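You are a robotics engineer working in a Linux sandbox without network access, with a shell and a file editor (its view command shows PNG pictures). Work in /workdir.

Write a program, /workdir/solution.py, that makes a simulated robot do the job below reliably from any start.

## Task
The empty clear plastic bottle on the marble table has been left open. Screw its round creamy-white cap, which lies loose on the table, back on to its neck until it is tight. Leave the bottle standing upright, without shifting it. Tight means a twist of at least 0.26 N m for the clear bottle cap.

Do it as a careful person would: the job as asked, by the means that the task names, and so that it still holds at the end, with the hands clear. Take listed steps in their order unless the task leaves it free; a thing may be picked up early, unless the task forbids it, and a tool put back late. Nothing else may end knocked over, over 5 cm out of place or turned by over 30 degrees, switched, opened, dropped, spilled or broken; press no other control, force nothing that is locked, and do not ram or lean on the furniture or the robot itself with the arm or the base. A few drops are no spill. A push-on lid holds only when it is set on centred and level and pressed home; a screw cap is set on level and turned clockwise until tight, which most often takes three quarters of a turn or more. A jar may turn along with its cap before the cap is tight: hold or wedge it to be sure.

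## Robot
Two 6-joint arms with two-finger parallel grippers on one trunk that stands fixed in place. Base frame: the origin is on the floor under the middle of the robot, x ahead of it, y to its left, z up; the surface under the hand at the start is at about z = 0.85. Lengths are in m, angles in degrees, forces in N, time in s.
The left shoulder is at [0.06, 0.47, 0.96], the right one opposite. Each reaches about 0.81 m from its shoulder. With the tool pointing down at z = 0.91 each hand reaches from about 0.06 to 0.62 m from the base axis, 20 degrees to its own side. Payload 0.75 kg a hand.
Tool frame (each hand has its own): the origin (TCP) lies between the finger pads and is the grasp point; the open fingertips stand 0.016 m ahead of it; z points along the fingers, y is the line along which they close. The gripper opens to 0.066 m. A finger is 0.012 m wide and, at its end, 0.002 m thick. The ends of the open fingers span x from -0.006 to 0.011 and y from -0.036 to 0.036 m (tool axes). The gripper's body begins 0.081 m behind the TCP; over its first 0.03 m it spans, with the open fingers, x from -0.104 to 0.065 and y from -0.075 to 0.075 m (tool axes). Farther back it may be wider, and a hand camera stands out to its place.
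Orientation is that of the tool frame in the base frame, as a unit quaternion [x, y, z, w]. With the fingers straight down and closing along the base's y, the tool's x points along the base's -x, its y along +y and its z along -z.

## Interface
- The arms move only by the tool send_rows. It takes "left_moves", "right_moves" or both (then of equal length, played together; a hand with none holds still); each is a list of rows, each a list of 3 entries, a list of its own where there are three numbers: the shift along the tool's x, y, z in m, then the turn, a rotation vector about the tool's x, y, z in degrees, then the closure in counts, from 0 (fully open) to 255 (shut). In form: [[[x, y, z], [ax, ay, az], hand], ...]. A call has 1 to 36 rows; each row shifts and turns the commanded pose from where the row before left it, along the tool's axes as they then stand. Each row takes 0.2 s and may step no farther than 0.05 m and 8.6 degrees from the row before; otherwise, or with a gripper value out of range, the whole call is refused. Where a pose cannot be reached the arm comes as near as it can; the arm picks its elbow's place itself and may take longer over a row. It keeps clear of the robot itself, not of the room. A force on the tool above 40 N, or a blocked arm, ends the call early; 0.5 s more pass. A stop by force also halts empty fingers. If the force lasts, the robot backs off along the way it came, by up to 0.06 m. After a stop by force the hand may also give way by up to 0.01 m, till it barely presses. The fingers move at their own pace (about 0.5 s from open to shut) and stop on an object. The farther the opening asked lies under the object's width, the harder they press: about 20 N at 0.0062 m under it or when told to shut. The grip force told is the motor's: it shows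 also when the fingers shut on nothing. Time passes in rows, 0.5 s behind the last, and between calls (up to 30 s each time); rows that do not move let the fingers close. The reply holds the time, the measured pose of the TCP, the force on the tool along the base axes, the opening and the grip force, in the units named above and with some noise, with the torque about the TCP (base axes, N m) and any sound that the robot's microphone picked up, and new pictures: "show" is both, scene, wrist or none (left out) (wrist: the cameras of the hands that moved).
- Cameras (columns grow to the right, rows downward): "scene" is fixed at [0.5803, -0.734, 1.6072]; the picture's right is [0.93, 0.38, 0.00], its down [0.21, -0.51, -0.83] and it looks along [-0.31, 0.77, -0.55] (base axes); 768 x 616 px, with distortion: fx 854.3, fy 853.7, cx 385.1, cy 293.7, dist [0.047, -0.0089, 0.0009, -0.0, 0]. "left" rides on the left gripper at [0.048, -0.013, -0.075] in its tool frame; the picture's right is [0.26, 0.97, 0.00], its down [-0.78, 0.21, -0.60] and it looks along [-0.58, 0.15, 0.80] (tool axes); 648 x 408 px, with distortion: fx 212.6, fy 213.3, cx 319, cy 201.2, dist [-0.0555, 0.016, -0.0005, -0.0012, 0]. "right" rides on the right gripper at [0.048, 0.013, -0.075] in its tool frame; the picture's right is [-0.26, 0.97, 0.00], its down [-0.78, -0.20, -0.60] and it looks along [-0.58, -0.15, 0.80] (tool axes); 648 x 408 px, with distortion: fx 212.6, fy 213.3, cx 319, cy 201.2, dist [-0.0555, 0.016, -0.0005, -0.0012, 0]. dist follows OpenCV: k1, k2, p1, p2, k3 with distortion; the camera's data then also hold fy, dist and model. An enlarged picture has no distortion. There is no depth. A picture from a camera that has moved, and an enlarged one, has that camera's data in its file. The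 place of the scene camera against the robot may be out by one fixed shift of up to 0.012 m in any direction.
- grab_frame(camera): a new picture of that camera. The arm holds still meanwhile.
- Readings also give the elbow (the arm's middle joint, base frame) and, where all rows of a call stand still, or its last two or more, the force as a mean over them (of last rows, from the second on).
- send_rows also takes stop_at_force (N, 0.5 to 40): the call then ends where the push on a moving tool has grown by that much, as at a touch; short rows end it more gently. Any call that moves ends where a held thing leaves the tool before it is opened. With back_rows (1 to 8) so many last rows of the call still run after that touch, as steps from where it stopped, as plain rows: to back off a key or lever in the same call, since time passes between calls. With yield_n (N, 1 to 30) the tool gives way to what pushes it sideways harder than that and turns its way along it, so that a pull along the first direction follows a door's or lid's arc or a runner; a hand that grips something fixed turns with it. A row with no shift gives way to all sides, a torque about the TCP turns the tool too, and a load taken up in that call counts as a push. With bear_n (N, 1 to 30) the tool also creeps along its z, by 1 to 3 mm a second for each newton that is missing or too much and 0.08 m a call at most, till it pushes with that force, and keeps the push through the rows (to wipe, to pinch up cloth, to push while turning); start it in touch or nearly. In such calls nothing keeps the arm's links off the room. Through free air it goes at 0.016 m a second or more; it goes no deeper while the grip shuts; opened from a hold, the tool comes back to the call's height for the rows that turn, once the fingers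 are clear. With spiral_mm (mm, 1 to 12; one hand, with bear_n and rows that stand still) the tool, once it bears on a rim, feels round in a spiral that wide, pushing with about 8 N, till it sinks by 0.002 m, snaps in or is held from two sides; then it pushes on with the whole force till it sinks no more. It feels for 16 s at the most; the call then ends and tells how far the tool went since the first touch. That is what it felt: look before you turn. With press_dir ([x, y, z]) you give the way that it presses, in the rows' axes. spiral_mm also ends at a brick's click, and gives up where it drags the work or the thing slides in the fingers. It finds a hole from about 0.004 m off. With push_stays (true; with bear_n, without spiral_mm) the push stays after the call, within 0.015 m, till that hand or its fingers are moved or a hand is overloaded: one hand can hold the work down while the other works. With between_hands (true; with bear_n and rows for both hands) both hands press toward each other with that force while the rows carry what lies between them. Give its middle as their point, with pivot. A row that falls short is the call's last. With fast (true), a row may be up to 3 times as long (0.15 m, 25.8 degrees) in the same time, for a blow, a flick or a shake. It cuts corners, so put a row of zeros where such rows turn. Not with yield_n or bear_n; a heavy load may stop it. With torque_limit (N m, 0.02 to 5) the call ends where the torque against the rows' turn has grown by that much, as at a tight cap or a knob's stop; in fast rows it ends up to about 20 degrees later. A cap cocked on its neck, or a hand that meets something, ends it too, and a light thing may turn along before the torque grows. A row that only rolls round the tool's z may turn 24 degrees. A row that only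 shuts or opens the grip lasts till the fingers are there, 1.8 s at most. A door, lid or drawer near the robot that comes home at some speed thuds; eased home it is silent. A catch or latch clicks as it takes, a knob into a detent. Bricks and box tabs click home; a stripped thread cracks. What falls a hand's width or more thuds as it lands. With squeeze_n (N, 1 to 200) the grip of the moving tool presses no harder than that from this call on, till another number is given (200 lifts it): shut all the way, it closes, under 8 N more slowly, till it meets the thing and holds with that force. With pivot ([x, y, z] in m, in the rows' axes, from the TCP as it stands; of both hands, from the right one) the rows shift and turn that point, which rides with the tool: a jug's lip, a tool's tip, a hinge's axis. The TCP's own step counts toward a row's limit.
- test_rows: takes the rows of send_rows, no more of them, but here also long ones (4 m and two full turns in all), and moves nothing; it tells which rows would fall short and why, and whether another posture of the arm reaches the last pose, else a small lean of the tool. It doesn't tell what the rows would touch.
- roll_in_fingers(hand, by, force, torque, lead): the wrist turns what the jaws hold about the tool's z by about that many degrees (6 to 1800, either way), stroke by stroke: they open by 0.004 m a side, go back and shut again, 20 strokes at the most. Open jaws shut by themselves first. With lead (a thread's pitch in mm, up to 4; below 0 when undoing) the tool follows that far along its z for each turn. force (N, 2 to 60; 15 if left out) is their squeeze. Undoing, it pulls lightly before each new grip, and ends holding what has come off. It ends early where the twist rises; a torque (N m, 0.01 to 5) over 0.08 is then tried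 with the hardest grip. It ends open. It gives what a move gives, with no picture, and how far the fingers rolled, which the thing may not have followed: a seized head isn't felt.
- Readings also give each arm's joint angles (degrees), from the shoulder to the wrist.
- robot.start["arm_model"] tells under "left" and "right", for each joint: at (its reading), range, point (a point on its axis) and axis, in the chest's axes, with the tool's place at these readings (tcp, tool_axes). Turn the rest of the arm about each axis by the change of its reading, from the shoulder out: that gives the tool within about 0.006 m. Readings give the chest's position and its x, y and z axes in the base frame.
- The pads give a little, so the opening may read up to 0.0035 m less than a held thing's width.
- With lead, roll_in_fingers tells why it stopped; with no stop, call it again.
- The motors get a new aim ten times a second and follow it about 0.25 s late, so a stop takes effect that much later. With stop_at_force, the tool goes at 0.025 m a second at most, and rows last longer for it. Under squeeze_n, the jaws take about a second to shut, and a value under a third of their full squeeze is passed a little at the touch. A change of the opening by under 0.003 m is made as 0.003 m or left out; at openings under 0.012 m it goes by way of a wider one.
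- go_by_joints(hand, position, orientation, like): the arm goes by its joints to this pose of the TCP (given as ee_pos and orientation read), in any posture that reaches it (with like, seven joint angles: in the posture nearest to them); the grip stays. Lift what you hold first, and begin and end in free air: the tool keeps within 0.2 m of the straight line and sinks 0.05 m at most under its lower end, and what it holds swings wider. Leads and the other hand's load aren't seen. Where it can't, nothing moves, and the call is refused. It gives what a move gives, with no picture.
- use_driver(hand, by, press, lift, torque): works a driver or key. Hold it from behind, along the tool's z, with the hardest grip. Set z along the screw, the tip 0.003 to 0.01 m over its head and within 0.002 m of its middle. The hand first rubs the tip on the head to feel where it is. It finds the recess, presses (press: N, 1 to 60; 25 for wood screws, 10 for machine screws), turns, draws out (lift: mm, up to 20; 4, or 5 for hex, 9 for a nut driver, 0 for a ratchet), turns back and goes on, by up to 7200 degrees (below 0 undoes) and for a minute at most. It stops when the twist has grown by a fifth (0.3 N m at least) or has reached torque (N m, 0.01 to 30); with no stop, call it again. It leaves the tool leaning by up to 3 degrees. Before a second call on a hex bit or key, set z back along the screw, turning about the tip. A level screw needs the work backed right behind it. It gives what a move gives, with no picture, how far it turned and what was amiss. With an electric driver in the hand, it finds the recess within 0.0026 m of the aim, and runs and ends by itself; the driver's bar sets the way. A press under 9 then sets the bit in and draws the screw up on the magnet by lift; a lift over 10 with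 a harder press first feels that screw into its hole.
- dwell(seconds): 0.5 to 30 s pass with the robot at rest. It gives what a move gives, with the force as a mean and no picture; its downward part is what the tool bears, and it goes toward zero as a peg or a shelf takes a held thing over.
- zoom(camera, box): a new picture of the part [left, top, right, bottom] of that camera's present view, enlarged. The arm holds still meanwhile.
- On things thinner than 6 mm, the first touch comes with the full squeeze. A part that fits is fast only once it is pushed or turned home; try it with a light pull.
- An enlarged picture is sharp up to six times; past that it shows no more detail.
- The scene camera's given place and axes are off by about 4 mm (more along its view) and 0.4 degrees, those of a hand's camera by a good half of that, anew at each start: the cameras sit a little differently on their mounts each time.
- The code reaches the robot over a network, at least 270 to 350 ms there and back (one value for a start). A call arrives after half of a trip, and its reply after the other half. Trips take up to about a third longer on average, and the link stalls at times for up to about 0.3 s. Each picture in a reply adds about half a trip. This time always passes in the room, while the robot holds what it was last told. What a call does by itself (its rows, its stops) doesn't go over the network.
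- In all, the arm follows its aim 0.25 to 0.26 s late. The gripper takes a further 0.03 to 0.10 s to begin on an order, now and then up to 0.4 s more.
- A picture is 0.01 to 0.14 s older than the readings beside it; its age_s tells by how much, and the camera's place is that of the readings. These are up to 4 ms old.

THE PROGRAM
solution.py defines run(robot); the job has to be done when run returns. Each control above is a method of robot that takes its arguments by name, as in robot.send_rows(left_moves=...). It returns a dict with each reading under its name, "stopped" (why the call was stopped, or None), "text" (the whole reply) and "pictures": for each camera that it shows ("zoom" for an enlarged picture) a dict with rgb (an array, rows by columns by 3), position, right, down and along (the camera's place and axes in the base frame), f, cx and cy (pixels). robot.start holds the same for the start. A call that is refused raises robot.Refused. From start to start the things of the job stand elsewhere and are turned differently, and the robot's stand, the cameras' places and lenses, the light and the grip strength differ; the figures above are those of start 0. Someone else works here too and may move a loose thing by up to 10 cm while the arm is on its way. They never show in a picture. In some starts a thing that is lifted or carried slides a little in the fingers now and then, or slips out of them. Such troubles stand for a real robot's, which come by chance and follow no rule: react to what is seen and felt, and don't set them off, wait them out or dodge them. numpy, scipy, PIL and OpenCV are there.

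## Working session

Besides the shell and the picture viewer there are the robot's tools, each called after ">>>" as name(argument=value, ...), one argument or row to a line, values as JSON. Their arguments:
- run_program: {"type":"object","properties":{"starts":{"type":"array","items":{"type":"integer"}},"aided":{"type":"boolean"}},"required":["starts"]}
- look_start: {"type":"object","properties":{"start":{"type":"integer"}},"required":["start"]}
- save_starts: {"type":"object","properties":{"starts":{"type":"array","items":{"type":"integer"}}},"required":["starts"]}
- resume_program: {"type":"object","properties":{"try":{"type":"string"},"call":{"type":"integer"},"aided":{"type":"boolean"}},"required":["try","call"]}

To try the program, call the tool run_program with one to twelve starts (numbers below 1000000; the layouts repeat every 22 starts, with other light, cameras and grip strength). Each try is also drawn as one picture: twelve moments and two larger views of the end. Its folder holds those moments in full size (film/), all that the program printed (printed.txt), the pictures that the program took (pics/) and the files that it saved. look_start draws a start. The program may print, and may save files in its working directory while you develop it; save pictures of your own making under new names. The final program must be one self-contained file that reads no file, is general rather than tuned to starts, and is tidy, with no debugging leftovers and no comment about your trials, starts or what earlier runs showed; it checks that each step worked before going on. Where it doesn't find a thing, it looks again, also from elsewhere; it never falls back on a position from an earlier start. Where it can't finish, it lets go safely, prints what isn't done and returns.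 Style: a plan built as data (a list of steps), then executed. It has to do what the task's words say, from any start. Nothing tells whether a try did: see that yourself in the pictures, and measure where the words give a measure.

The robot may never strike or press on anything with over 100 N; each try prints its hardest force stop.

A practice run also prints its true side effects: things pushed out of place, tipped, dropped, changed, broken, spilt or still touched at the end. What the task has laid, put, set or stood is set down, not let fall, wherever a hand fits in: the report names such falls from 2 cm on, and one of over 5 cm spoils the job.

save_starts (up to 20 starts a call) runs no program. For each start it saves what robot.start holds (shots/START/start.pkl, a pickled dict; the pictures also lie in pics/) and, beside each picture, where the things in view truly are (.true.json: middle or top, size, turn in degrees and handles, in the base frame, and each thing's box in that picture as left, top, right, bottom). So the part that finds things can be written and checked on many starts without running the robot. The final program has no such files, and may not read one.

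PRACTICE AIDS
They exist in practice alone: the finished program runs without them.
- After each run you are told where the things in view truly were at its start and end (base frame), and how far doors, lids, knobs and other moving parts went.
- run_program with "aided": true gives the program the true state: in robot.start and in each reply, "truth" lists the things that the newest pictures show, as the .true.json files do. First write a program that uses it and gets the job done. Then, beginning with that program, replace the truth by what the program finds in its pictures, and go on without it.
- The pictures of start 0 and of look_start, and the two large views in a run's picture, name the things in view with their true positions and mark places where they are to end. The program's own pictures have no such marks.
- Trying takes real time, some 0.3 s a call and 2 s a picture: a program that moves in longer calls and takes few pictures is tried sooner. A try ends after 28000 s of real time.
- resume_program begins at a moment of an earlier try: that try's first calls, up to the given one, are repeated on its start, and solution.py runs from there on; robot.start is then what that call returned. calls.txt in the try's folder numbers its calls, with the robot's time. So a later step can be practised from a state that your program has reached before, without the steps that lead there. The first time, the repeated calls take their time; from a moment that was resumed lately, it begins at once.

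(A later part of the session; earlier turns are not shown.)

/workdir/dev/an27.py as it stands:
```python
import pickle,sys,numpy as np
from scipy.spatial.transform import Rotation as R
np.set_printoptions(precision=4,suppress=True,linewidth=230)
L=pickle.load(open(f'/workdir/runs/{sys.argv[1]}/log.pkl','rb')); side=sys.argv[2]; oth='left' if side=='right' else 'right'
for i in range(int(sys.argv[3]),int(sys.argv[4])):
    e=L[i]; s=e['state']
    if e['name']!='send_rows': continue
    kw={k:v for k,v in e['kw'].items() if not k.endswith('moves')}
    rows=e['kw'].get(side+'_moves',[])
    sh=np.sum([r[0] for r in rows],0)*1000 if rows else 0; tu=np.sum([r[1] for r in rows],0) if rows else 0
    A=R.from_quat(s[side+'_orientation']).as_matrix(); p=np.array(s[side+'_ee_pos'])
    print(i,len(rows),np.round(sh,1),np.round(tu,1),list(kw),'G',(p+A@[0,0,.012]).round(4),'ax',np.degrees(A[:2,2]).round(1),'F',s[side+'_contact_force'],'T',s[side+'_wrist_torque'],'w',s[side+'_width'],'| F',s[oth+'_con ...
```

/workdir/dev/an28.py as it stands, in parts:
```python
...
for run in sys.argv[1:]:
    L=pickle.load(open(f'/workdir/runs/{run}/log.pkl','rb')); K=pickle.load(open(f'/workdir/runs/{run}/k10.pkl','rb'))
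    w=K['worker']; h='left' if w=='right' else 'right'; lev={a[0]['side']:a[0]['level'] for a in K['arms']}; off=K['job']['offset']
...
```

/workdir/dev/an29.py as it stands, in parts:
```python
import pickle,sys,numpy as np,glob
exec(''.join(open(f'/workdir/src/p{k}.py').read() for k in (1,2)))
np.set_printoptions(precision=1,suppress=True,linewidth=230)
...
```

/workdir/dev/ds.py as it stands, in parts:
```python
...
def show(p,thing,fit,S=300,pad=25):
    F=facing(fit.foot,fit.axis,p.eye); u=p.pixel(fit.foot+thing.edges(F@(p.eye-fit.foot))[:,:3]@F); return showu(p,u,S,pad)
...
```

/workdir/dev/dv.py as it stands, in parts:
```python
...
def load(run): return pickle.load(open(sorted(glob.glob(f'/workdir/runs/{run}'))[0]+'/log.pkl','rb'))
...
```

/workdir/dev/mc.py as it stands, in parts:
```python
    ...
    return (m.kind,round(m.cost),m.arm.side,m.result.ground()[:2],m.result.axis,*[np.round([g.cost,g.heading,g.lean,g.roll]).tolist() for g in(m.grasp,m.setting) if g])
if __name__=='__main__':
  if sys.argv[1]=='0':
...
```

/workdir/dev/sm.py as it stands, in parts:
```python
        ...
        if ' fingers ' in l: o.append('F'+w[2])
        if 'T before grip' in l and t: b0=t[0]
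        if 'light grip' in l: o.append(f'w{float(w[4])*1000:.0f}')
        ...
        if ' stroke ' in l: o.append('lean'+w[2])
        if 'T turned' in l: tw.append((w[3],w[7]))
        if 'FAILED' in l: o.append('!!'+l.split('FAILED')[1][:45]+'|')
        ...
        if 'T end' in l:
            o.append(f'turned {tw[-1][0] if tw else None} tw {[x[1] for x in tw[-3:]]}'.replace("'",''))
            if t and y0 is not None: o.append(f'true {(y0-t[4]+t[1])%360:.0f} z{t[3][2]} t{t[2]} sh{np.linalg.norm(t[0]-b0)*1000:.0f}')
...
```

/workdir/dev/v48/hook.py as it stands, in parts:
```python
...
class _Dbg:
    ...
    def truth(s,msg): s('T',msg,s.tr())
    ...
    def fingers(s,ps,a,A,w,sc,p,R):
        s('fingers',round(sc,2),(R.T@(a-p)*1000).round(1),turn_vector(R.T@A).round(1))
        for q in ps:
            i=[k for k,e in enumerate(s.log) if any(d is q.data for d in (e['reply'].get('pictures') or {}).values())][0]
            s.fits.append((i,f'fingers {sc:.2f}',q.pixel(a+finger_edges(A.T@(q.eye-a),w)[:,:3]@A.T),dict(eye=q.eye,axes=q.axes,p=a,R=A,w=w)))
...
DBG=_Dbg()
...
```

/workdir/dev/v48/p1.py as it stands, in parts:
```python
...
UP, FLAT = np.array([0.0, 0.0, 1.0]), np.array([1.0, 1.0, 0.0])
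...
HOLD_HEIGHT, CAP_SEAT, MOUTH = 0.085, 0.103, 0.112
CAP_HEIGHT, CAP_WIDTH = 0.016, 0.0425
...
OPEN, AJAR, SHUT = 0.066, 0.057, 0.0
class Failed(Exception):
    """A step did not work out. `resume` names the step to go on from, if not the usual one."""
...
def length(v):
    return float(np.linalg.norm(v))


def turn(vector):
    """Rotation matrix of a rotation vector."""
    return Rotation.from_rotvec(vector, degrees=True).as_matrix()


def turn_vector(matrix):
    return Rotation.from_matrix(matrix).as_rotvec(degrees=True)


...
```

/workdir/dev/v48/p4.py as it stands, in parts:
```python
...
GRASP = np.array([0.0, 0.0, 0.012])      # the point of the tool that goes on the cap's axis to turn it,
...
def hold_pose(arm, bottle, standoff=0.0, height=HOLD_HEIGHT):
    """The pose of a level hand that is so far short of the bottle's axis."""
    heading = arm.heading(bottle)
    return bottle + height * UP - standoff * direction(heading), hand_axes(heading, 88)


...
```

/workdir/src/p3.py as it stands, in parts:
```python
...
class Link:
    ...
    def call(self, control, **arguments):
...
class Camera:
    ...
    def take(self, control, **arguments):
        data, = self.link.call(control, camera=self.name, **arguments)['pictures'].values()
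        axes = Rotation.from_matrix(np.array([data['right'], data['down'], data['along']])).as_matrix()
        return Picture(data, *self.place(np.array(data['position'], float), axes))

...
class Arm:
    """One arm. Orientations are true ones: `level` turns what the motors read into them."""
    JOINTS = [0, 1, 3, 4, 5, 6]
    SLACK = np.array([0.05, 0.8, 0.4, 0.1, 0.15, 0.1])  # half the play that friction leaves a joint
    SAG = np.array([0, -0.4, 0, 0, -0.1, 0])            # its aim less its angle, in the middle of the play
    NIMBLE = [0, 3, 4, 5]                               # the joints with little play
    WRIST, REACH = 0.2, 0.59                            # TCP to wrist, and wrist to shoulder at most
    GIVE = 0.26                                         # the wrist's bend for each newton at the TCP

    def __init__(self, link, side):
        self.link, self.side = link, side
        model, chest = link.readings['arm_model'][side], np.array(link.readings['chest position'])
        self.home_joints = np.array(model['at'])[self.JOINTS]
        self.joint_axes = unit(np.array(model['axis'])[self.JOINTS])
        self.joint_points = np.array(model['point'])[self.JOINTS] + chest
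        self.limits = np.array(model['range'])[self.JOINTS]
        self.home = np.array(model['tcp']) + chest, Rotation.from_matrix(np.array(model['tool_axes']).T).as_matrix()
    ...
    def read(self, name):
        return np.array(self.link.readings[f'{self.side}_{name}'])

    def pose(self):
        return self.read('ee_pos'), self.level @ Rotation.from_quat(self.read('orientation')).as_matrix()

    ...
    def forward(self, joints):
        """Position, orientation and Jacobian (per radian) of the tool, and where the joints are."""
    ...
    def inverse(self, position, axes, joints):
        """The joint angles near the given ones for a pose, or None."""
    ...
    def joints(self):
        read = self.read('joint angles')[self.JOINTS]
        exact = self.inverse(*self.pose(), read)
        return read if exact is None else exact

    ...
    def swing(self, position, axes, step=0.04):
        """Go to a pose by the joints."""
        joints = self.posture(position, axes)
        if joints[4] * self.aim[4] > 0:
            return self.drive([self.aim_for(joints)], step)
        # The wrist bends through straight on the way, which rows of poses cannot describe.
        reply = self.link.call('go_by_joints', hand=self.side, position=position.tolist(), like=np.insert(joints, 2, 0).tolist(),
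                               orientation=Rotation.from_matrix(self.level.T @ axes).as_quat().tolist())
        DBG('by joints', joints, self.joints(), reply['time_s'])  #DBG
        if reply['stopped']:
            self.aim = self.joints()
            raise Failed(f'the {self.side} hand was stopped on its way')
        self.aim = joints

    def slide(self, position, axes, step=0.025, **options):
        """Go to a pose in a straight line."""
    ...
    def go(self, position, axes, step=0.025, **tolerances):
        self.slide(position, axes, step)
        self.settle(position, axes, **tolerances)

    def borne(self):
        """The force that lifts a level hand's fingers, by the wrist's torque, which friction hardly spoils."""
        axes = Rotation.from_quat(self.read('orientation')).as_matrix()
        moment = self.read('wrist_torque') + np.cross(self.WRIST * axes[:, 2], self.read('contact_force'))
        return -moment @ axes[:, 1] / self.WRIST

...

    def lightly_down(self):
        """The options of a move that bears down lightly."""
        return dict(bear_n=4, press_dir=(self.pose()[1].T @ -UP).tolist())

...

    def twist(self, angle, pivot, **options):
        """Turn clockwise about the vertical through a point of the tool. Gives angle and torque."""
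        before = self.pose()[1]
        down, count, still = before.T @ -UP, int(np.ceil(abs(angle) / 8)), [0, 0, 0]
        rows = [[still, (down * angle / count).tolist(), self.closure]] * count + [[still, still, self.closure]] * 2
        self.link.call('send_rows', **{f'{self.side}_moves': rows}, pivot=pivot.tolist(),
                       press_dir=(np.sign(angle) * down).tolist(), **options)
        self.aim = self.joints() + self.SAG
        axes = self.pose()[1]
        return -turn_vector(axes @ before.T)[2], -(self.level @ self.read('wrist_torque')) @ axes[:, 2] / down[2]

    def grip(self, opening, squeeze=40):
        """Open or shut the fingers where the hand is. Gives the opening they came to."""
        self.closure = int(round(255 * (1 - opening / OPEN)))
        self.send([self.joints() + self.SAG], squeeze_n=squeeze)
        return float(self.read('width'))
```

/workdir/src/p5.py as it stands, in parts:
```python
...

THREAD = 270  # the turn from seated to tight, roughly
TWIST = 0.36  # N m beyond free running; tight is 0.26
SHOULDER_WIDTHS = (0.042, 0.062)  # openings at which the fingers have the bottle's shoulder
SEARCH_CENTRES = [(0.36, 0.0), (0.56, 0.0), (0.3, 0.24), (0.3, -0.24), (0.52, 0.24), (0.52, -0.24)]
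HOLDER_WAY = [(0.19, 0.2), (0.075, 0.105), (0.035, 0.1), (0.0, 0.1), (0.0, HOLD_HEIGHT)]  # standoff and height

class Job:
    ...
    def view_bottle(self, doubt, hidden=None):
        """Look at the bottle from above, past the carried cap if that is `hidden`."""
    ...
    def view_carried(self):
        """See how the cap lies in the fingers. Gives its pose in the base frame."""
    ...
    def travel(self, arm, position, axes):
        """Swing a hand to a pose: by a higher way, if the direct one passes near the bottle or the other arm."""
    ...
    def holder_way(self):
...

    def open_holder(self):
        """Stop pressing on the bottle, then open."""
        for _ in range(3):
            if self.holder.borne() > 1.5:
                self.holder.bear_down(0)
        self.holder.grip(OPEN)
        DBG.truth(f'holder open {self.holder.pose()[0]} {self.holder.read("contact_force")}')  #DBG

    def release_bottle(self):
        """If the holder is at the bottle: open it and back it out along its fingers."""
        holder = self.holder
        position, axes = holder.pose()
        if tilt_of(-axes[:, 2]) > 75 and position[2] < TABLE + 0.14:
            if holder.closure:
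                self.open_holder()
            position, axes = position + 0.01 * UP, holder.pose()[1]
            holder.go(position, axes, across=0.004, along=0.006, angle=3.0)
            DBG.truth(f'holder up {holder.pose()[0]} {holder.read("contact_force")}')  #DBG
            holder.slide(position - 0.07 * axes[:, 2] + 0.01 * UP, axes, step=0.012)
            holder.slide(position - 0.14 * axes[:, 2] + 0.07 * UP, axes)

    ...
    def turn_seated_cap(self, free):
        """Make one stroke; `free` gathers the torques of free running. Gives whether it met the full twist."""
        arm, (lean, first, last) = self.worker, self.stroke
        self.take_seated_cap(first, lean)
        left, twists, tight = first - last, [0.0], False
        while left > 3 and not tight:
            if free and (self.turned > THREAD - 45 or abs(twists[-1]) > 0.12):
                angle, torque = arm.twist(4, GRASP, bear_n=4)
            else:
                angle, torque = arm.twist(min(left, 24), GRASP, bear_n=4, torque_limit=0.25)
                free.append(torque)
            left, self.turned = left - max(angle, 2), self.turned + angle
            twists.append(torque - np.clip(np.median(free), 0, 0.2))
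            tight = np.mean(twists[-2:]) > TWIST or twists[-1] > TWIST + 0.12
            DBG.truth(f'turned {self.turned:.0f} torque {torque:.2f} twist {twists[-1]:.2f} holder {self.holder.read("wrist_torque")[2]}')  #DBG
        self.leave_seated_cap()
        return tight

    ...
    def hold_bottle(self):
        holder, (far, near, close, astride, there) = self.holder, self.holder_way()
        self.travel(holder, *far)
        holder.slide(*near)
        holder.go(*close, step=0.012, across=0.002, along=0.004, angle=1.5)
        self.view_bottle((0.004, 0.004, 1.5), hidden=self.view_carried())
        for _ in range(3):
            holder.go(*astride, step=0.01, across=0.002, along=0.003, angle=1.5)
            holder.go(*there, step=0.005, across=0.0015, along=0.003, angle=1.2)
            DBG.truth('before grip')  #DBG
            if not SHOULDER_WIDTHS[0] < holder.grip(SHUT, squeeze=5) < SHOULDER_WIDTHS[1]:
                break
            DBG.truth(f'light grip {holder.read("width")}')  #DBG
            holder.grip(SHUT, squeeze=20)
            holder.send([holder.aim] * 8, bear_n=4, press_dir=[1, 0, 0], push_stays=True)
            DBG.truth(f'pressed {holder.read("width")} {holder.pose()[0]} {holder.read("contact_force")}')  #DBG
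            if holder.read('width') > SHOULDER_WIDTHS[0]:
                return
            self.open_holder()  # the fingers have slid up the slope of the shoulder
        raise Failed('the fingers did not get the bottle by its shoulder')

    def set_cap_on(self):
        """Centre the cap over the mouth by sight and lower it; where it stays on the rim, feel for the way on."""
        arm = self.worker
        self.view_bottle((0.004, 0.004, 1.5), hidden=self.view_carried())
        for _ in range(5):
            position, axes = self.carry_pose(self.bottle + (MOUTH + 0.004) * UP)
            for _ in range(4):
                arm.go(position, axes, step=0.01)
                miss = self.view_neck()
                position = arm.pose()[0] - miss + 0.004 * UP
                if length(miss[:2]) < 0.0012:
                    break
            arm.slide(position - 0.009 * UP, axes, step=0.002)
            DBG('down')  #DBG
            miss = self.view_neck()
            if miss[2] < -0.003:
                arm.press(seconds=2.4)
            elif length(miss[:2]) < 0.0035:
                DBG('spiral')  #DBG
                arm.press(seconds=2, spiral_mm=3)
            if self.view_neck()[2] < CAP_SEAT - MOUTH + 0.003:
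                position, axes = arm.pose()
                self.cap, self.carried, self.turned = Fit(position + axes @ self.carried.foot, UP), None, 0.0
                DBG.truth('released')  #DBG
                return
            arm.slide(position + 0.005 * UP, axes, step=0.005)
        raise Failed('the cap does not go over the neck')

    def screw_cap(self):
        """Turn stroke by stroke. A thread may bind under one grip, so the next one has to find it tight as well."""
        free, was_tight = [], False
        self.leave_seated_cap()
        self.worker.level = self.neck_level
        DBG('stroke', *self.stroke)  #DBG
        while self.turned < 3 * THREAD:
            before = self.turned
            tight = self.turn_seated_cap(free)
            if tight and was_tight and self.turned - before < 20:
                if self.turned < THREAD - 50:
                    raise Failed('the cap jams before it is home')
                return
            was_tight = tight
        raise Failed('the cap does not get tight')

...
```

```bash
cd /workdir; python - <<'E'
p='src/p3.py'; s=open(p).read()
s=s.replace("""    GIVE = 0.26                                         # the wrist's bend for each newton at the TCP
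""","")
old=s[s.index("    def borne(self):"):s.index("    def lightly_down(")]
s=s.replace(old,'')
old=s[s.index("    def twist(self"):s.index("    def grip(self")]
s=s.replace(old,'''    def turn_about(self, pivot, rotation, **options):
        """Turn about a point of the tool, by a rotation vector in its axes."""
        count, still = int(np.ceil(length(rotation) / 8)), [0, 0, 0]
        rows = [[still, (rotation / count).tolist(), self.closure]] * count + [[still, still, self.closure]] * 2
        self.link.call('send_rows', **{f'{self.side}_moves': rows}, pivot=pivot.tolist(), **options)
        self.aim = self.joints() + self.SAG

    def twist(self, angle, pivot, **options):
        """Turn clockwise about the vertical through a point of the tool, bearing down. Gives angle and torque."""
        before = self.pose()[1]
        down = before.T @ -UP
        self.turn_about(pivot, angle * down, **self.lightly_down(), **options)
        axes = self.pose()[1]
        return -turn_vector(axes @ before.T)[2], -(self.level @ self.read('wrist_torque')) @ axes[:, 2] / down[2]

    def nod(self, angle):
        """Tip a level hand down at its wrist, which presses like a spring where the other joints would stick."""
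        self.turn_about(np.array([0, 0, -self.WRIST]), np.array([0, angle, 0]))

''')
open(p,'w').write(s)

p='src/p5.py'; s=open(p).read()
s=s.replace("""SHOULDER_WIDTHS = (0.042, 0.062)  # openings at which the fingers have the bottle's shoulder
""","""NOD = 4       # how far the holder is tipped down to press the bottle on to the table
""").replace("THREAD = 270  # the turn","THREAD = 270  # the turn")
old=s[s.index("    def open_holder(self):"):s.index("    def release_bottle(")]
s=s.replace(old,'''    def has_bottle(self):
        """Whether the holder has the shoulder, and so low on it that the cap cannot come down on the fingers."""
        return CAP_WIDTH + 0.003 < self.holder.read('width') < OPEN - 0.004

    def grip_bottle(self):
        """Shut the holder, which is astride the bottle, and press down: else its fingers creep up the slope."""
        holder = self.holder
        for lower in (0, 0.002, 0.004):
            self.open_holder()
            holder.go(*hold_pose(holder, self.hold - lower * UP), step=0.005, across=0.0015, along=0.003, angle=1.2)
            DBG.truth('before grip')  #DBG
            holder.grip(SHUT, squeeze=5)
            DBG.truth(f'light grip {holder.read("width")}')  #DBG
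            holder.nod(NOD)
            holder.grip(SHUT, squeeze=20)
            DBG.truth(f'pressed {holder.read("width")} {holder.pose()[0]} {holder.read("contact_force")}')  #DBG
            if self.has_bottle():
                return
        raise Failed('the fingers did not get the bottle by its shoulder')

    def open_holder(self):
        """Open and stop pressing, both at once."""
        if self.holder.closure:
            self.holder.closure = 0
            self.holder.nod(-NOD)
            DBG.truth(f'holder open {self.holder.pose()[0]} {self.holder.read("width")}')  #DBG

''')
s=s.replace("""            if holder.closure:
                self.open_holder()
""","""            self.open_holder()
""")
old=s[s.index("        holder, (far, near, close, astride, there)"):s.index("    def set_cap_on(")]
s=s.replace(old,"""        holder, (far, near, close, astride) = self.holder, self.holder_way()
        self.travel(holder, *far)
        holder.slide(*near)
        holder.go(*close, step=0.012, across=0.002, along=0.004, angle=1.5)
        self.view_bottle((0.004, 0.004, 1.5), hidden=self.view_carried())
        holder.go(*astride, step=0.01, across=0.002, along=0.003, angle=1.5)
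        self.grip_bottle()

""")
s=s.replace(", (0.0, 0.1), (0.0, HOLD_HEIGHT)]",", (0.0, 0.1)]")
s=s.replace("arm.twist(4, GRASP, bear_n=4)","arm.twist(4, GRASP)").replace("GRASP, bear_n=4, torque_limit","GRASP, torque_limit")
s=s.replace("""            before = self.turned
            tight = self.turn_seated_cap(free)
""","""            if not self.has_bottle():
                self.grip_bottle()
            before = self.turned
            tight = self.turn_seated_cap(free)
""")
s=s.replace("""holder {self.holder.read("wrist_torque")[2]}')""","""holder {self.holder.read("wrist_torque")[2]} w{self.holder.read("width")}')""")
open(p,'w').write(s)
E
dev/lg 052_start20 | grep -B12 -A12 'passed its' | cut -c1-200; python dev/an27.py 052_start20 right 190 203 | cut -c1-220; dev/lg 052_start20 | grep hands
```

```text
[187] fit cap left 0.63 [0.4296 0.0048 0.9536] [ 0.3 -1. ] [1.6 0.6 1.6]
[187] carried [ 0.0055 -0.0002 0.0057] [-21.4252 -0.7846]
[189] fit bottle neck 0.32 [0.4307 0.0054 0.8496] [-0.5 -0.5] [ 2.2 0.9 -0.4]
[189] T miss [-0.2 0.1 -8. ] piv -21 tle[0.428, 0.004, 0.906] y105.0 t0 cap[0.428, 0.004, 0.96] y-91.0 t1
[189] T released tle[0.428, 0.004, 0.906] y105.0 t0 cap[0.428, 0.004, 0.96] y-91.0 t1
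[189] KEEP k9
[189] == screw the cap tight 264.5
[191] stroke 20 -51.96784463186894 -101.96784463186894
[194] fit cap left 0.66 [0.4297 0.0044 0.9533] [-1. -1.1] [1.5 0.3 1.3]
[195] settle left [-0. 0.5 0.4] [-0.1 -0.3 -0.1]
[195] T before regrip tle[0.428, 0.004, 0.906] y105.0 t0 cap[0.428, 0.004, 0.96] y-91.0 t0
[197] T turned 24 torque 0.01 twist 0.00 holder -0.07 tle[0.428, 0.004, 0.906] y105.0 t0 cap[0.427, 0.003, 0.964] y-115.0 t1
[198] # send_rows stopped in row 2 (right hand): the force on the tool passed its limit at 40 N (the readings are from after the stop); the commanded pose is now the measured one []
[198] T turned 26 torque 0.04 twist 0.02 holder 0.02 tle[0.429, 0.004, 0.906] y105.0 t0 cap[0.429, 0.003, 0.96] y-117.0 t1
[199] T turned 49 torque 0.19 twist 0.15 holder 0.06 tle[0.429, 0.004, 0.906] y105.0 t1 cap[0.428, 0.003, 0.96] y-140.0 t1
[204] fit cap left 0.62 [0.4307 0.0034 0.9532] [-1.4 -0.6] [1.5 0.3 1.2]
[205] settle left [-0.7 0.9 -3.3] [ 0.1 -0.5 -0.1]
[206] settle left [-0.1 1.1 -3.6] [ 0.1 -0.2 -0.1]
[207] settle left [-1.4 0.8 -2. ] [-0. -0.2 -0.1]
[208] settle left [ 2. -1.7 3.8] [0.1 0.1 0.2]
[209] settle left [-2.2 -1. -2.6] [-0.1 -0.5 0.2]
[210] settle left [ 0.6 0.2 -0.4] [0.2 0.2 0.1]
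[210] T before regrip tle[0.429, 0.003, 0.906] y105.0 t0 cap[0.429, 0.003, 0.96] y-140.0 t0
[212] T turned 73 torque 0.08 twist 0.02 holder 0.07 tle[0.428, 0.004, 0.906] y105.0 t1 cap[0.428, 0.004, 0.96] y-164.0 t1
[213] T turned 96 torque 0.35 twist 0.27 holder -0.04 tle[0.43, 0.003, 0.906] y104.0 t0 cap[0.429, 0.002, 0.959] y173.0 t1
190 0 0 0 ['squeeze_n'] G [0.4315 0.0221 0.9234] ax [27.5 50.2] F [-2.0, -2.0, 10.0] T [-0.07, 0.16, -0.03] w 0.0502 | F [2.5, -1.3, 0.7] -0.02
191 0 0 0 [] G [0.4315 0.0221 0.9234] ax [27.5 50.2] F [-1.3, -0.3, 10.6] T [-0.23, 0.3, -0.1] w 0.0502 | F [-12.3, 15.9, -7.0] -0.03
192 0 0 0 [] G [0.4315 0.0221 0.9233] ax [27.5 50.2] F [-1.7, -1.5, 11.0] T [-0.42, 0.35, -0.1] w 0.0502 | F [16.3, -21.7, 3.9] 0.06
195 0 0 0 [] G [0.4315 0.0221 0.9233] ax [27.5 50.2] F [-1.6, -0.7, 11.7] T [-0.39, 0.34, -0.07] w 0.0502 | F [16.2, -20.3, 4.1] 0.02
196 0 0 0 ['squeeze_n'] G [0.4315 0.0221 0.9234] ax [27.5 50.2] F [-1.3, -1.1, 11.1] T [-0.37, 0.29, -0.05] w 0.0502 | F [-6.6, 7.7, -2.7] -0.01
197 0 0 0 ['pivot', 'press_dir', 'bear_n', 'torque_limit'] G [0.4316 0.0221 0.9234] ax [27.5 50.2] F [-1.7, -0.8, 11.2] T [-0.3, 0.26, -0.07] w 0.0502 | F [2.0, -3.5, 8.1] -0.04
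198 0 0 0 ['pivot', 'press_dir', 'bear_n', 'torque_limit'] G [0.4318 0.0218 0.9236] ax [27.5 50.3] F [0.6, -0.1, -1.3] T [-0.05, 0.04, 0.02] w 0.0502 | F [15.2, -15.6, 9.5] -0.13
199 0 0 0 ['pivot', 'press_dir', 'bear_n', 'torque_limit'] G [0.4319 0.0217 0.9239] ax [27.5 50.2] F [0.7, 0.2, -1.9] T [0.23, -0.2, 0.06] w 0.0498 | F [12.3, -12.4, 18.6] -0.15
200 0 0 0 ['squeeze_n'] G [0.4321 0.0217 0.924 ] ax [27.6 50.2] F [0.0, 1.9, -1.9] T [0.35, -0.23, 0.04] w 0.0498 | F [6.6, -4.9, 6.3] -0.12
201 0 0 0 [] G [0.4321 0.0217 0.9239] ax [27.5 50.3] F [1.2, 1.7, -2.2] T [0.35, -0.19, 0.02] w 0.0498 | F [-20.5, 20.8, -7.8] 0.06
202 0 0 0 [] G [0.4321 0.0217 0.9239] ax [27.5 50.3] F [1.1, 1.8, -2.3] T [0.37, -0.15, 0.0] w 0.0498 | F [-4.6, 7.7, -6.4] -0.03
[69] == choose the hands 83.7
[69] hands 67.0 left [0.4782 0.1071 0.85 ] [0. 0. 1.]
[324] == withdraw the hands 462.2
```

```bash
cd /workdir; sed -i "s/        if 'T turned' in l: tw.append/        if 'T pressed' in l: o.append(f'P{float(w[3])*1000:.0f}')\n        if 'T holder open' in l and t and b0 is not None: o.append(f'open sh{np.linalg.norm(t[0]-b0)*1000:.0f}')\n        if 'T turned' in l: wl=w[10]\n        if 'T turned' in l: tw.append/; s/if 'T before grip' in l and t: b0=t\[0\]/if 'T before grip' in l and t and b0 is None: b0=t[0]/; s/o.append(f'turned {tw/o.append(f'{wl} turned {tw/" dev/sm.py; dev/mk x5
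```

```text
1645 solution.py
```

>>> run_program(
  starts=[6,20,3,21],
  aided=true,
)

```text
start 6: the program ran to its end; ended at 754 s after 513 calls; force stops 0; side effects: none; picture: runs/055_start6/film.png
truly, at the start (base frame, m): clear bottle middle [0.372, 0.06, 0.906], turned -43.0 degrees; clear bottle cap middle [0.52, 0.01, 0.858], turned -90.0 degrees; scale tare button middle [0.594, 0.065, 0.869], slid to -0.0 (shut 0.0, open 0.002); clean paper cup middle [0.6, 0.3, 0.892], turned -80.0 degrees; clean paper cup middle [0.59, 0.395, 0.892], turned -125.0 degrees; scale middle [0.68, 0.12, 0.859], turned -90.0 degrees; steel plate middle [0.633, -0.203, 0.864], turned -90.0 degrees; steel plate middle [0.633, -0.202, 0.86], turned -90.0 degrees
truly, at the end (base frame, m): clear bottle middle [0.474, 0.114, 0.906], turned 6.0 degrees; clear bottle cap middle [0.474, 0.114, 0.957], turned 26.0 degrees; mint-stained paper cup middle [0.594, -0.366, 0.892], turned -90.0 degrees; clean paper cup middle [0.6, 0.3, 0.892], turned -80.0 degrees; clean paper cup middle [0.59, 0.395, 0.892], turned -125.0 degrees
truly, parts that move: scale tare button slides from 0 (shut) to 2 (open) mm: -0 at the start, -0 to -0 on the way, -0 at the end
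Could not carry the cap to the bottle: the bottle is not where it was.
Could not carry the cap to the bottle: the bottle is not where it was.
The cap is tight on the upright bottle.

start 20: the program ran to its end; ended at 404 s after 266 calls; force stops 0; side effects: none; picture: runs/055_start20/film.png
truly, at the start (base frame, m): clear bottle middle [0.395, 0.004, 0.906], turned 99.0 degrees; clear bottle cap middle [0.47, 0.11, 0.858], turned -90.0 degrees; scale tare button middle [0.544, 0.165, 0.869], slid to -0.0 (shut 0.0, open 0.002); steel plate middle [0.583, -0.103, 0.864], turned -90.0 degrees; steel plate middle [0.583, -0.102, 0.86], turned -90.0 degrees; clean paper cup middle [0.55, 0.4, 0.892], turned -80.0 degrees; scale middle [0.63, 0.22, 0.859], turned -90.0 degrees; short stirring stick middle [0.55, -0.269, 0.896], turned -3.0 degrees; mint-stained paper cup middle [0.544, -0.266, 0.892], turned -90.0 degrees; clean paper cup middle [0.54, 0.495, 0.892], turned -125.0 degrees; purple-stained paper cup middle [0.643, -0.233, 0.892], turned -90.0 degrees
truly, at the end (base frame, m): clear bottle middle [0.429, -0.007, 0.906], turned 90.0 degrees; clear bottle cap middle [0.429, -0.007, 0.957], turned -18.0 degrees; short stirring stick middle [0.55, -0.269, 0.896], turned -3.0 degrees; mint-stained paper cup middle [0.544, -0.266, 0.892], turned -90.0 degrees; clean paper cup middle [0.55, 0.4, 0.892], turned -80.0 degrees; scale tare button middle [0.544, 0.165, 0.869], slid to -0.0 (shut 0.0, open 0.002); clean paper cup middle [0.54, 0.495, 0.892], turned -125.0 degrees
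truly, parts that move: scale tare button slides from 0 (shut) to 2 (open) mm: -0 at the start, -0 to -0 on the way, -0 at the end
The cap is tight on the upright bottle.

start 3: the program ran to its end; ended at 456 s after 319 calls; force stops 0; side effects: none; picture: runs/055_start3/film.png
truly, at the start (base frame, m): clear bottle middle [0.425, -0.131, 0.906], turned 148.0 degrees; clear bottle cap middle [0.52, -0.04, 0.858], turned -90.0 degrees; scale tare button middle [0.594, 0.015, 0.869], slid to -0.0 (shut 0.0, open 0.002); short stirring stick middle [0.6, -0.419, 0.896], turned -3.0 degrees; mint-stained paper cup middle [0.594, -0.416, 0.892], turned -90.0 degrees; clean paper cup middle [0.6, 0.25, 0.892], turned -80.0 degrees; steel plate middle [0.633, -0.253, 0.864], turned -90.0 degrees; steel plate middle [0.633, -0.252, 0.86], turned -90.0 degrees; clean paper cup middle [0.59, 0.345, 0.892], turned -125.0 degrees; scale middle [0.68, 0.07, 0.859], turned -90.0 degrees
truly, at the end (base frame, m): clear bottle middle [0.441, -0.068, 0.906], turned 148.0 degrees; clear bottle cap middle [0.441, -0.068, 0.957], turned -22.0 degrees; clean paper cup middle [0.59, 0.345, 0.892], turned -125.0 degrees; clean paper cup middle [0.6, 0.25, 0.892], turned -80.0 degrees; clean paper cup middle [0.6, 0.44, 0.892], turned -40.0 degrees
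truly, parts that move: scale tare button slides from 0 (shut) to 2 (open) mm: -0 at the start, -0 to -0 on the way, -0 at the end
The cap is tight on the upright bottle.

start 21: the program ran to its end; ended at 345 s after 267 calls; force stops 0; side effects: none; picture: runs/055_start21/film.png
truly, at the start (base frame, m): clear bottle middle [0.412, -0.172, 0.906], turned 129.0 degrees; clear bottle cap middle [0.52, -0.04, 0.858], turned -90.0 degrees; scale tare button middle [0.594, 0.015, 0.869], slid to -0.0 (shut 0.0, open 0.002); clean paper cup middle [0.6, 0.25, 0.892], turned -80.0 degrees; scale middle [0.68, 0.07, 0.859], turned -90.0 degrees
truly, at the end (base frame, m): clear bottle middle [0.415, -0.222, 0.906], turned 126.0 degrees; clear bottle cap middle [0.415, -0.222, 0.957], turned -3.0 degrees; clean paper cup middle [0.59, 0.345, 0.892], turned -125.0 degrees; clean paper cup middle [0.6, 0.25, 0.892], turned -80.0 degrees; mint-stained paper cup middle [0.594, -0.416, 0.892], turned -90.0 degrees
truly, parts that move: scale tare button slides from 0 (shut) to 2 (open) mm: -0 at the start, -0 to -0 on the way, -0 at the end
The cap is tight on the upright bottle.
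```

```bash
cd /workdir; python dev/sm.py 055
```

```text
055_start3 SETDOWN F0.73 F0.63 g12,12 ^0.16 w57 P56 (0.8,5) v (0.7,-1) @ (0.6,-9) rel t1 p-16 lean10 sh2 open sh2 w0.0525 turned 266 tw [0.45, 0.42, 0.47] true 269 z0.957 t0 sh2
055_start6 SETDOWN F0.67 F0.7 g9,9 !! the bottle is not where it was| SETDOWN F0.64 F0.69 g12,12 !! the bottle is not where it was| SETDOWN F0.67 F0.67 g9,9 w54 P52 (1.0,6) v (1.0,-3) @ (0.4,-7) rel t1 p-12 lean12 open sh2 w54 P52 open sh4 w57 P52 open sh3 w50 P48 sh4 open sh4 w0.0446 turned 289 tw [0.18, 0.33, 0.43] true 268 z0.957 t0 sh4
055_start20 F0.62 F0.73 g21,21 w53 P52 (0.6,7) v (0.9,-5) (0.3,-9) rel t0 p-25 lean22 sh7 open sh7 w0.049 turned 283 tw [0.34, 0.31, 0.46] true 270 z0.957 t0 sh7
055_start21 F0.66 F0.73 g15,15 w54 P52 (0.1,6) v (1.6,-4) (0.4,-8) rel t0 p-18 lean0 sh2 open sh2 w0.0464 turned 271 tw [0.44, 0.32, 0.49] true 264 z0.957 t0 sh2
```

```bash
cd /workdir; dev/lg 055_start6 | grep -v settle | awk '/prepared/{f=1} f' | grep -E 'T |FAILED|==|move|hands|grasp|view|travel' | cut -c1-190 | head -80
```

```text
[56] T prepared tle[0.45, 0.09, 0.906] y-47.0 t0 cap[0.52, 0.01, 0.858] y-90.0 t0
[57] == clear the view 74.6
[57] travel left 0 [0.1 0.1 0.1]
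[58] travel right 0 [0.1 0.1 0.1]
[59] == find the bottle and the cap 77.2
[70] == choose the hands 77.2
[70] hands inf None [0.5194 0.0058 0.85 ] [0. 0. 1.]
[70] move 91.92977574963032 carry right Grasp(cost=np.float64(41.08562409090377), heading=56.00804829616378, lean=24, roll=0.0) Grasp(cost=np.float64(24.0), heading=56.31580806026976, lean=2
[70] travel right 0 [0.1 0.091 0.091]
[74] travel right 0 [0.095 0.054 0.054]
[77] fit bottle view 0.53 [0.4521 0.0848 0.8519] [-0.1 0.2] [ 2. -5.1 1.9]
[77] travel right 0 [0.052 0.052 0.095]
[81] travel right 0 [0.091 0.087 0.087]
[95] T before pick tle[0.45, 0.09, 0.906] y-47.0 t0 cap[0.52, 0.01, 0.858] y-90.0 t0
[96] T picked 0.0423 20.8 tle[0.45, 0.09, 0.906] y-47.0 t0 cap[0.522, 0.009, 0.858] y-91.0 t0
[97] T lifted tle[0.45, 0.09, 0.906] y-47.0 t0 cap[0.519, 0.004, 0.883] y-91.0 t0
[100] travel right 0 [0.062 0.059 0.1 ]
[104] T set down tle[0.45, 0.09, 0.906] y-47.0 t0 cap[0.36, -0.021, 0.859] y-94.0 t3
[105] T opened tle[0.45, 0.09, 0.906] y-47.0 t0 cap[0.36, -0.022, 0.858] y-94.0 t0
[106] T off tle[0.45, 0.09, 0.906] y-47.0 t0 cap[0.36, -0.022, 0.858] y-94.0 t0
[107] travel right 0 [0.1 0.1 0.1]
[108] travel left 0 [0.1 0.1 0.1]
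[117] hands 34.0 left [ 0.3629 -0.0206 0.852 ] [0. 0. 1.]
[117] == look the bottle over 145.0
[117] travel left 0 [0.1 0.083 0.083]
[121] travel left 0 [0.088 0.044 0.044]
[124] fit bottle view 0.57 [0.4504 0.0931 0.8494] [0.2 0.2] [ 0.5 3.3 -0.6]
[124] == measure the neck 156.1
[124] travel left 0 [0.043 0.025 0.025]
[127] fit bottle view 0.59 [0.4498 0.0934 0.8497] [-0. 0.1] [-0.3 3.4 -0.3]
[127] travel left 0 [0.024 0.024 0.025]
[130] fit bottle view 0.57 [0.4505 0.0938 0.8498] [ 0.1 -0. ] [ 0.6 3.8 -0.2]
[130] == line up the holding hand 170.4
[130] travel right 0 [0.1 0.1 0.1]
[133] views [(1.49, array([0. , 0. , 0.17])), (1.49, array([-0.0257, -0.0387, 0.17 ]))] 0.14003798090378272
[133] travel left 0 [0.02 0.02 0.04]
[136] fit bottle view 0.59 [0.4506 0.0938 0.8499] [0. 0.] [ 0.7 3.8 -0.1]
[138] travel left 0 [0.038 0.038 0.051]
[141] fit bottle view 0.53 [0.4511 0.0942 0.8498] [-0.2 -0.3] [ 1. 3.8 -0.2]
[145] views [(1.49, array([0. , 0. , 0.17])), (1.49, array([0. , 0. , 0.17]))] 0.07616192066795854
[145] travel left 0 [0.035 0.034 0.04 ]
[148] fit bottle view 0.59 [0.4495 0.0926 0.8499] [0.1 0.2] [-0.3 2.9 -0.1]
[150] travel left 0 [0.034 0.034 0.041]
[153] fit bottle view 0.58 [0.4507 0.0935 0.8492] [-0.1 0.1] [ 0.6 3.6 -0.8]
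[157] travel right 0 [0.1 0.1 0.1]
[158] == pick up the cap 218.2
[158] travel left 0 [0.037 0.037 0.1 ]
[162] grasp [ 9. -58.2 9. ] -58
[162] travel left 0 [0.1 0.091 0.091]
[172] T before pick tle[0.45, 0.09, 0.906] y-47.0 t0 cap[0.36, -0.022, 0.858] y-94.0 t0
[173] T picked 0.0428 20.6 tle[0.45, 0.09, 0.906] y-47.0 t0 cap[0.361, -0.021, 0.859] y-94.0 t1
[174] T lifted tle[0.45, 0.09, 0.906] y-47.0 t0 cap[0.362, -0.021, 0.876] y-94.0 t1
[176] == carry the cap to the bottle 238.3
[177] T up tle[0.45, 0.09, 0.906] y-47.0 t0 cap[0.362, -0.016, 0.975] y-93.0 t2
[177] travel left 0 [0.073 0.021 0.032]
[178] T over tle[0.466, 0.102, 0.906] y-23.0 t0 cap[0.459, 0.081, 0.976] y-72.0 t2
[182] fit bottle view 0.42 [0.466 0.1063 0.8466] [ 0.5 -0.1] [ 0.5 4.2 -3.4]
[182] FAILED the bottle is not where it was
[182] T tle[0.466, 0.102, 0.906] y-23.0 t0 cap[0.459, 0.081, 0.976] y-72.0 t2
[182] == clear the view 243.7
[183] travel left 0 [0.028 0.026 0.089]
[187] T set down tle[0.466, 0.102, 0.906] y-23.0 t0 cap[0.362, -0.026, 0.859] y-86.0 t1
[188] T opened tle[0.466, 0.102, 0.906] y-23.0 t0 cap[0.362, -0.026, 0.858] y-86.0 t0
[189] T off tle[0.466, 0.102, 0.906] y-23.0 t0 cap[0.362, -0.026, 0.858] y-86.0 t0
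[190] travel left 0 [0.098 0.098 0.1 ]
[191] travel right 0 [0.1 0.1 0.1]
[192] == find the bottle and the cap 269.8
[200] == choose the hands 269.8
[200] hands 31.0 left [ 0.3614 -0.0168 0.8489] [0. 0. 1.]
[200] == look the bottle over 269.8
[200] travel left 0 [0.1 0.083 0.083]
[204] travel left 0 [0.07 0.044 0.044]
[207] fit bottle view 0.56 [0.4666 0.1038 0.8492] [-0.6 0.9] [ 0. 2.7 -0.8]
[207] == measure the neck 280.9
[207] travel left 0 [0.043 0.025 0.025]
[210] fit bottle view 0.56 [0.4647 0.1075 0.8496] [ 0.4 -0.7] [-0.9 4.7 -0.4]
[210] travel left 0 [0.023 0.023 0.025]
[213] fit bottle view 0.59 [0.4654 0.106 0.8497] [0.1 0. ] [-0.4 4. -0.3]
[213] == line up the holding hand 294.9
[213] travel right 0 [0.1 0.1 0.1]
```

```bash
cd /workdir; for d in runs/028* runs/029* runs/032* runs/047* runs/048* runs/052* runs/055*; do echo -n "${d#runs/} "; grep -E 'T (lifted|up|over)' $d/log.txt | tail -3 | sed -E 's/.*T (\w+) .*cap\[[^,]*,[^,]*, ([0-9.]*)\].*/\1 \2/' | tr '\n' ' '; grep -E 'T over' $d/log.txt | tail -1 | sed -E 's/.*tle(\[[^]]*\]).*/\1/' | tr '\n' ' '; grep ' hands ' $d/log.txt | grep -v '==' | tail -1 | awk '{print $4}'; done | column -c 200; python dev/an27.py 055_start6 left 172 180 | cut -c1-200
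```

```text
172 8 [0. 0. 0.] [0. 0. 0.] ['bear_n', 'press_dir'] G [ 0.3647 -0.0217  0.855 ] ax [ 3.4 -8.8] F [4.6, -8.9, 15.1] T [0.72, -0.08, 0.21] w 0.0658 | F [2.7, 2.5, -0.7] -0.03
173 1 [0. 0. 0.] [0. 0. 0.] ['squeeze_n'] G [ 0.3664 -0.0217  0.8552] ax [ 3.7 -9.1] F [-2.2, 5.7, 10.7] T [-0.18, 0.04, -0.06] w 0.0428 | F [0.9, 2.4, -0.6] 0.01
174 4 [-11.9   1.4 -43. ] [-0.1 -1.5 -0.1] [] G [ 0.3665 -0.0213  0.8718] ax [ 3.1 -8.1] F [-5.7, 7.8, -7.0] T [-0.34, -0.09, 0.05] w 0.0428 | F [2.1, 2.0, -0.3] -0.02
177 7 [ -8.7   0.8 -86. ] [ 0.   2.  -0.1] [] G [ 0.3665 -0.0168  0.9716] ax [ 2.8 -7.7] F [-15.3, 22.5, -8.6] T [-0.2, -0.23, -0.02] w 0.0428 | F [1.9, 2.1, -0.2] -0.02
178 5 [ 16.1 135.2 -23. ] [ -2.4  -2.2 -14. ] [] G [0.4633 0.0804 0.9721] ax [ 4.4 -6.8] F [23.6, -22.5, 7.0] T [0.31, 0.21, -0.06] w 0.0421 | F [2.0, 1.9, -0.9] -0.01bash: column: command not found
```

```bash
cd /workdir; for d in runs/029* runs/032* runs/047* runs/048* runs/052* runs/055*; do echo -n "${d#runs/} "; grep -E 'T (lifted|up|over)' $d/log.txt | tail -3 | sed -E 's/.*T (\w+) .*cap\[[^,]*,[^,]*, ([0-9.]*)\].*/\1 \2/' | tr '\n' ' '; grep -E 'T over' $d/log.txt | tail -1 | sed -E 's/.*tle(\[[^]]*\]).*/\1/' | tr '\n' ' '; grep ' hands ' $d/log.txt | grep -v '==' | tail -1 | awk '{printf $4}'; echo; done
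```

```text
029_start0 lifted 0.867 up 0.975 over 1.0 [0.27, 0.092, 0.906] left
029_start10 lifted 0.87 up 0.99 over 1.001 [0.357, 0.051, 0.906] left
029_start11 lifted 0.865 up 0.978 over 1.006 [0.354, -0.112, 0.906] right
029_start12 lifted 0.875 up 0.985 over 0.996 [0.287, 0.007, 0.906] left
029_start13 lifted 0.869 up 0.971 over 0.995 [0.321, 0.111, 0.906] left
029_start14 lifted 0.865 up 0.986 over 1.01 [0.315, -0.131, 0.906] right
029_start15 left
029_start17 lifted 0.863 up 0.983 over 1.001 [0.338, -0.158, 0.906] right
029_start19 lifted 0.876 up 0.978 over 1.003 [0.345, 0.081, 0.906] left
029_start20 lifted 0.872 up 0.983 over 1.01 [0.335, -0.012, 0.906] left
029_start21 left
029_start8 lifted 0.882 up 0.979 over 1.001 [0.251, -0.014, 0.906] left
032_start15 lifted 0.876 up 0.978 over 1.007 [0.306, -0.032, 0.906] right
032_start18 lifted 0.868 up 0.999 over 1.023 [0.402, -0.084, 0.906] right
032_start20 lifted 0.87 up 0.977 over 0.991 [0.363, 0.068, 0.906] left
032_start8 lifted 0.88 up 0.988 over 1.006 [0.311, -0.071, 0.906] right
047_start16 None
047_start20 lifted 0.872 up 0.984 over 1.002 [0.421, -0.002, 0.906] left
047_start21 lifted 0.868 up 0.984 over 1.01 [0.416, -0.224, 0.906] the
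047_start3 None
047_start5 None
047_start6 None
048_start16 lifted 0.885 up 0.977 over 1.001 [0.453, -0.075, 0.906] right
048_start21 lifted 0.866 up 0.988 over 1.004 [0.416, -0.224, 0.906] right
048_start3 lifted 0.871 up 0.978 over 1.015 [0.44, -0.072, 0.906] right
048_start5 lifted 0.879 up 0.98 over 1.004 [0.424, -0.102, 0.906] right
048_start6 lifted 0.874 up 0.979 over 0.976 [0.451, 0.089, 0.906] left
052_start10 lifted 0.874 up 0.994 over 1.008 [0.42, 0.083, 0.906] left
052_start20 lifted 0.873 up 0.98 over 1.005 [0.421, 0.005, 0.906] left
052_start3 lifted 0.87 up 0.973 over 0.99 [0.439, -0.073, 0.906] right
052_start4 
052_start6 lifted 0.872 up 0.984 over 0.976 [0.452, 0.096, 0.906] left
055_start20 lifted 0.865 up 0.982 over 1.004 [0.422, -0.004, 0.906] left
055_start21 lifted 0.866 up 0.985 over 1.007 [0.414, -0.224, 0.906] right
055_start3 lifted 0.881 up 0.96 over 0.999 [0.441, -0.07, 0.906] right
055_start6 lifted 0.868 up 0.967 over 0.976 [0.475, 0.118, 0.906] left
```

```bash
cd /workdir; cat > dev/an31.py <<'E'
# real command (integrated from the rows since the start / last reset) against the measured joints
import pickle,sys,numpy as np,glob
exec(''.join(open(f'/workdir/src/p{k}.py').read() for k in (1,2,3)).replace('DBG(','(lambda *a:0)('))
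np.set_printoptions(precision=1,suppress=True,linewidth=230,sign=' ')
def lags(run,side,show=None):
    L=pickle.load(open(f'/workdir/runs/{run}/log.pkl','rb'))
    class K: readings=dict(L[0]['reply'])
    arm=Arm(K,side); cmd=None; out=[]; prev=None
    for i,e in enumerate(L):
        K.readings.update(e['state']); kw=e['kw']
        if i==0: cmd=arm.pose(); prev=arm.joints()
        if e['name']=='go_by_joints' and kw['hand']==side: cmd=np.array(kw['position']),Rotation.from_quat(kw['orientation']).as_matrix()
        elif side+'_moves' in kw:
            if 'bear_n' in kw or 'pivot' in kw or e['reply']['stopped']: cmd=None
            elif cmd is not None:
                p,A=cmd
                for s,r,_ in kw[side+'_moves']: p,A=p+A@s,A@turn(r)
                cmd=p,A
        else: continue
        q=arm.joints()
        if cmd is not None:
            c=arm.inverse(*cmd,q)
            if c is not None: out.append((i,q,q-prev,c-q))
        if show and show[0]<=i<show[1]: print(i,q,'moved',q-prev,'lag',None if cmd is None else out[-1][3])
        prev=q
    return out
if __name__=='__main__':
    if len(sys.argv)>3: lags(sys.argv[1],sys.argv[2],(int(sys.argv[3]),int(sys.argv[4])))
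E
python dev/an31.py 055_start6 left 0 30;  python dev/an31.py 055_start6 left 160 180
```

```text
1 [ 46.2 -18.4  96.7  -0.1 100.9  -0. ] moved [ -4.6 -29.6  22.9   0.    5.4 -50.7] lag [-0.  -0.5  0.6  0.1 -0.1 -0.1]
14 [ 52.8  34.   41.    0.2 103.6  -0. ] moved [  6.6  52.4 -55.7   0.2   2.6  -0. ] lag [ 0.3  1.2 -1.6 -0.   0.7  0. ]
18 [ 52.   34.7  46.2   1.7 100.6  -0.5] moved [-0.8  0.7  5.2  1.6 -3.  -0.5] lag [-0.   1.  -0.5  0.1  0.1  0.1]
21 [ 51.9  35.4  39.2   1.8 106.6  -0.1] moved [-0.1  0.7 -7.   0.1  6.   0.4] lag [-0.   1.3 -1.8  0.   0.9  0. ]
22 [ 44.1 -16.2  94.1   1.7 103.6  -2. ] moved [ -7.7 -51.6  54.8  -0.1  -3.   -1.8] lag [ 0.2 -0.5  0.1 -0.2 -0.1  0.3]
163 [57.6 38.1 42.3  2.  92.3 -0.2] moved [ 0.  -0.1  8.  -0.  -7.2 -0.1] lag None
164 [57.8 39.1 56.7  2.1 75.5 -0.8] moved [  0.3   1.1  14.4   0.1 -16.8  -0.6] lag None
167 [57.6 42.6 56.8  2.1 72.8 -1. ] moved [-0.2  3.5  0.1  0.  -2.7 -0.2] lag None
170 [57.5 44.2 57.6  2.3 69.7 -1.2] moved [-0.1  1.5  0.8  0.1 -3.1 -0.2] lag None
171 [57.6 44.3 57.5  2.1 70.2 -1.1] moved [ 0.   0.1 -0.1 -0.2  0.4  0.1] lag None
172 [57.5 44.4 58.9  2.  67.5 -1. ] moved [-0.   0.1  1.4 -0.1 -2.6  0.1] lag None
173 [57.4 44.2 59.2  1.9 66.9 -1. ] moved [-0.1 -0.2  0.4 -0.1 -0.6  0. ] lag None
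174 [57.4 44.3 55.6  1.9 71.6 -0.9] moved [-0.   0.1 -3.6 -0.1  4.7  0.1] lag None
177 [57.1 43.3 38.4  1.8 90.4 -0.8] moved [ -0.3  -1.1 -17.2  -0.   18.8   0.1] lag None
178 [43.3 38.3 47.3  2.  86.6 -0.6] moved [-13.9  -5.    8.9   0.1  -3.8   0.3] lag None
```

```bash
cd /workdir; cat > dev/an32.py <<'E'
import sys; sys.argv,args=sys.argv[:1],sys.argv[1:]
exec(open('/workdir/dev/an31.py').read())
run,side,a,b=args[0],args[1],int(args[2]),int(args[3])
L=pickle.load(open(f'/workdir/runs/{run}/log.pkl','rb'))
class K: readings=dict(L[0]['reply'])
arm=Arm(K,side); prev=None
for i in range(a,b):
    e=L[i]; K.readings.update(e['state']); q=arm.joints(); J=arm.forward(q)[2]
    tau=-J.T@np.r_[arm.read('contact_force'),arm.read('wrist_torque')]
    if prev is not None and side+'_moves' in e['kw']:
        p,A=arm.forward(prev)[:2]
        for s,r,_ in e['kw'][side+'_moves']: p,A=p+A@s,A@turn(r)
        c=arm.inverse(p,A,q)
        print(i,q[[1,2,4]],'asked',(c-prev)[[1,2,4]],'moved',(q-prev)[[1,2,4]],'tau',tau[[1,2,4]],[k for k in e['kw'] if 'moves' not in k])
    prev=q
E
python dev/an32.py 055_start6 left 160 190;
```

```text
163 [ 38.1  42.3  92.3] asked [-0.1  7.4 -6.5] moved [-0.1  8.  -7.2] tau [ 2.9  6.6  5.6] []
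164 [ 39.1  56.7  75.5] asked [  3.1  14.4 -16.6] moved [  1.1  14.4 -16.8] tau [ 3.6  2.8  0.7] []
167 [ 42.6  56.8  72.8] asked [ 3.1  0.  -3.1] moved [ 3.5  0.1 -2.7] tau [-2.  -5.6 -4.5] []
170 [ 44.2  57.6  69.7] asked [ 1.6  1.5 -3.3] moved [ 1.5  0.8 -3.1] tau [ 3.7  3.   0.9] []
171 [ 44.3  57.5  70.2] asked [-0.8 -0.5  0.7] moved [ 0.1 -0.1  0.4] tau [-2.  -3.7 -2.3] []
172 [ 44.4  58.9  67.5] asked [-0.  0. -0.] moved [ 0.1  1.4 -2.6] tau [ 9.1  7.   1.9] ['bear_n', 'press_dir']
173 [ 44.2  59.2  66.9] asked [-0.  0. -0.] moved [-0.2  0.4 -0.6] tau [ 5.7  2.  -0.7] ['squeeze_n']
174 [ 44.3  55.6  71.6] asked [-2.3 -4.2  5. ] moved [ 0.1 -3.6  4.7] tau [-4.4 -4.3 -1.8] []
177 [ 43.3  38.4  90.4] asked [  0.5 -17.6  19.1] moved [ -1.1 -17.2  18.8] tau [-4.  -6.7 -5.3] []
178 [ 38.3  47.3  86.6] asked [-6.7  9.1 -4.2] moved [-5.   8.9 -3.8] tau [ 2.8  7.6  6.3] []
183 [ 38.1  43.8  89.5] asked [ 2.2 -5.   3.9] moved [-0.1 -3.5  2.9] tau [-3.7 -6.2 -4.5] []
184 [ 40.5  35.   94.4] asked [ 0.9 -5.7  3.3] moved [ 2.4 -8.7  5. ] tau [-4.5 -7.4 -6.2] []
185 [ 41.2  59.6  69.3] asked [  1.9  23.3 -24.4] moved [  0.6  24.6 -25.1] tau [ 3.4  2.6  0.6] []
186 [ 43.8  57.8  69. ] asked [ 2.3 -2.2 -0.7] moved [ 2.6 -1.8 -0.3] tau [-2.3 -6.4 -5. ] []
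187 [ 44.7  58.3  66.7] asked [-0.  0. -0.] moved [ 0.9  0.5 -2.3] tau [ 1.6 -1.6 -2. ] ['bear_n', 'press_dir']
188 [ 44.7  58.3  66.7] asked [ 0. -0.  0.] moved [-0. -0.  0.] tau [-1.  -1.9 -1.1] ['squeeze_n']
189 [ 44.7  53.2  73.5] asked [-1.8 -6.3  7.7] moved [ 0.  -5.1  6.8] tau [-4.4 -3.8 -1.3] []
```

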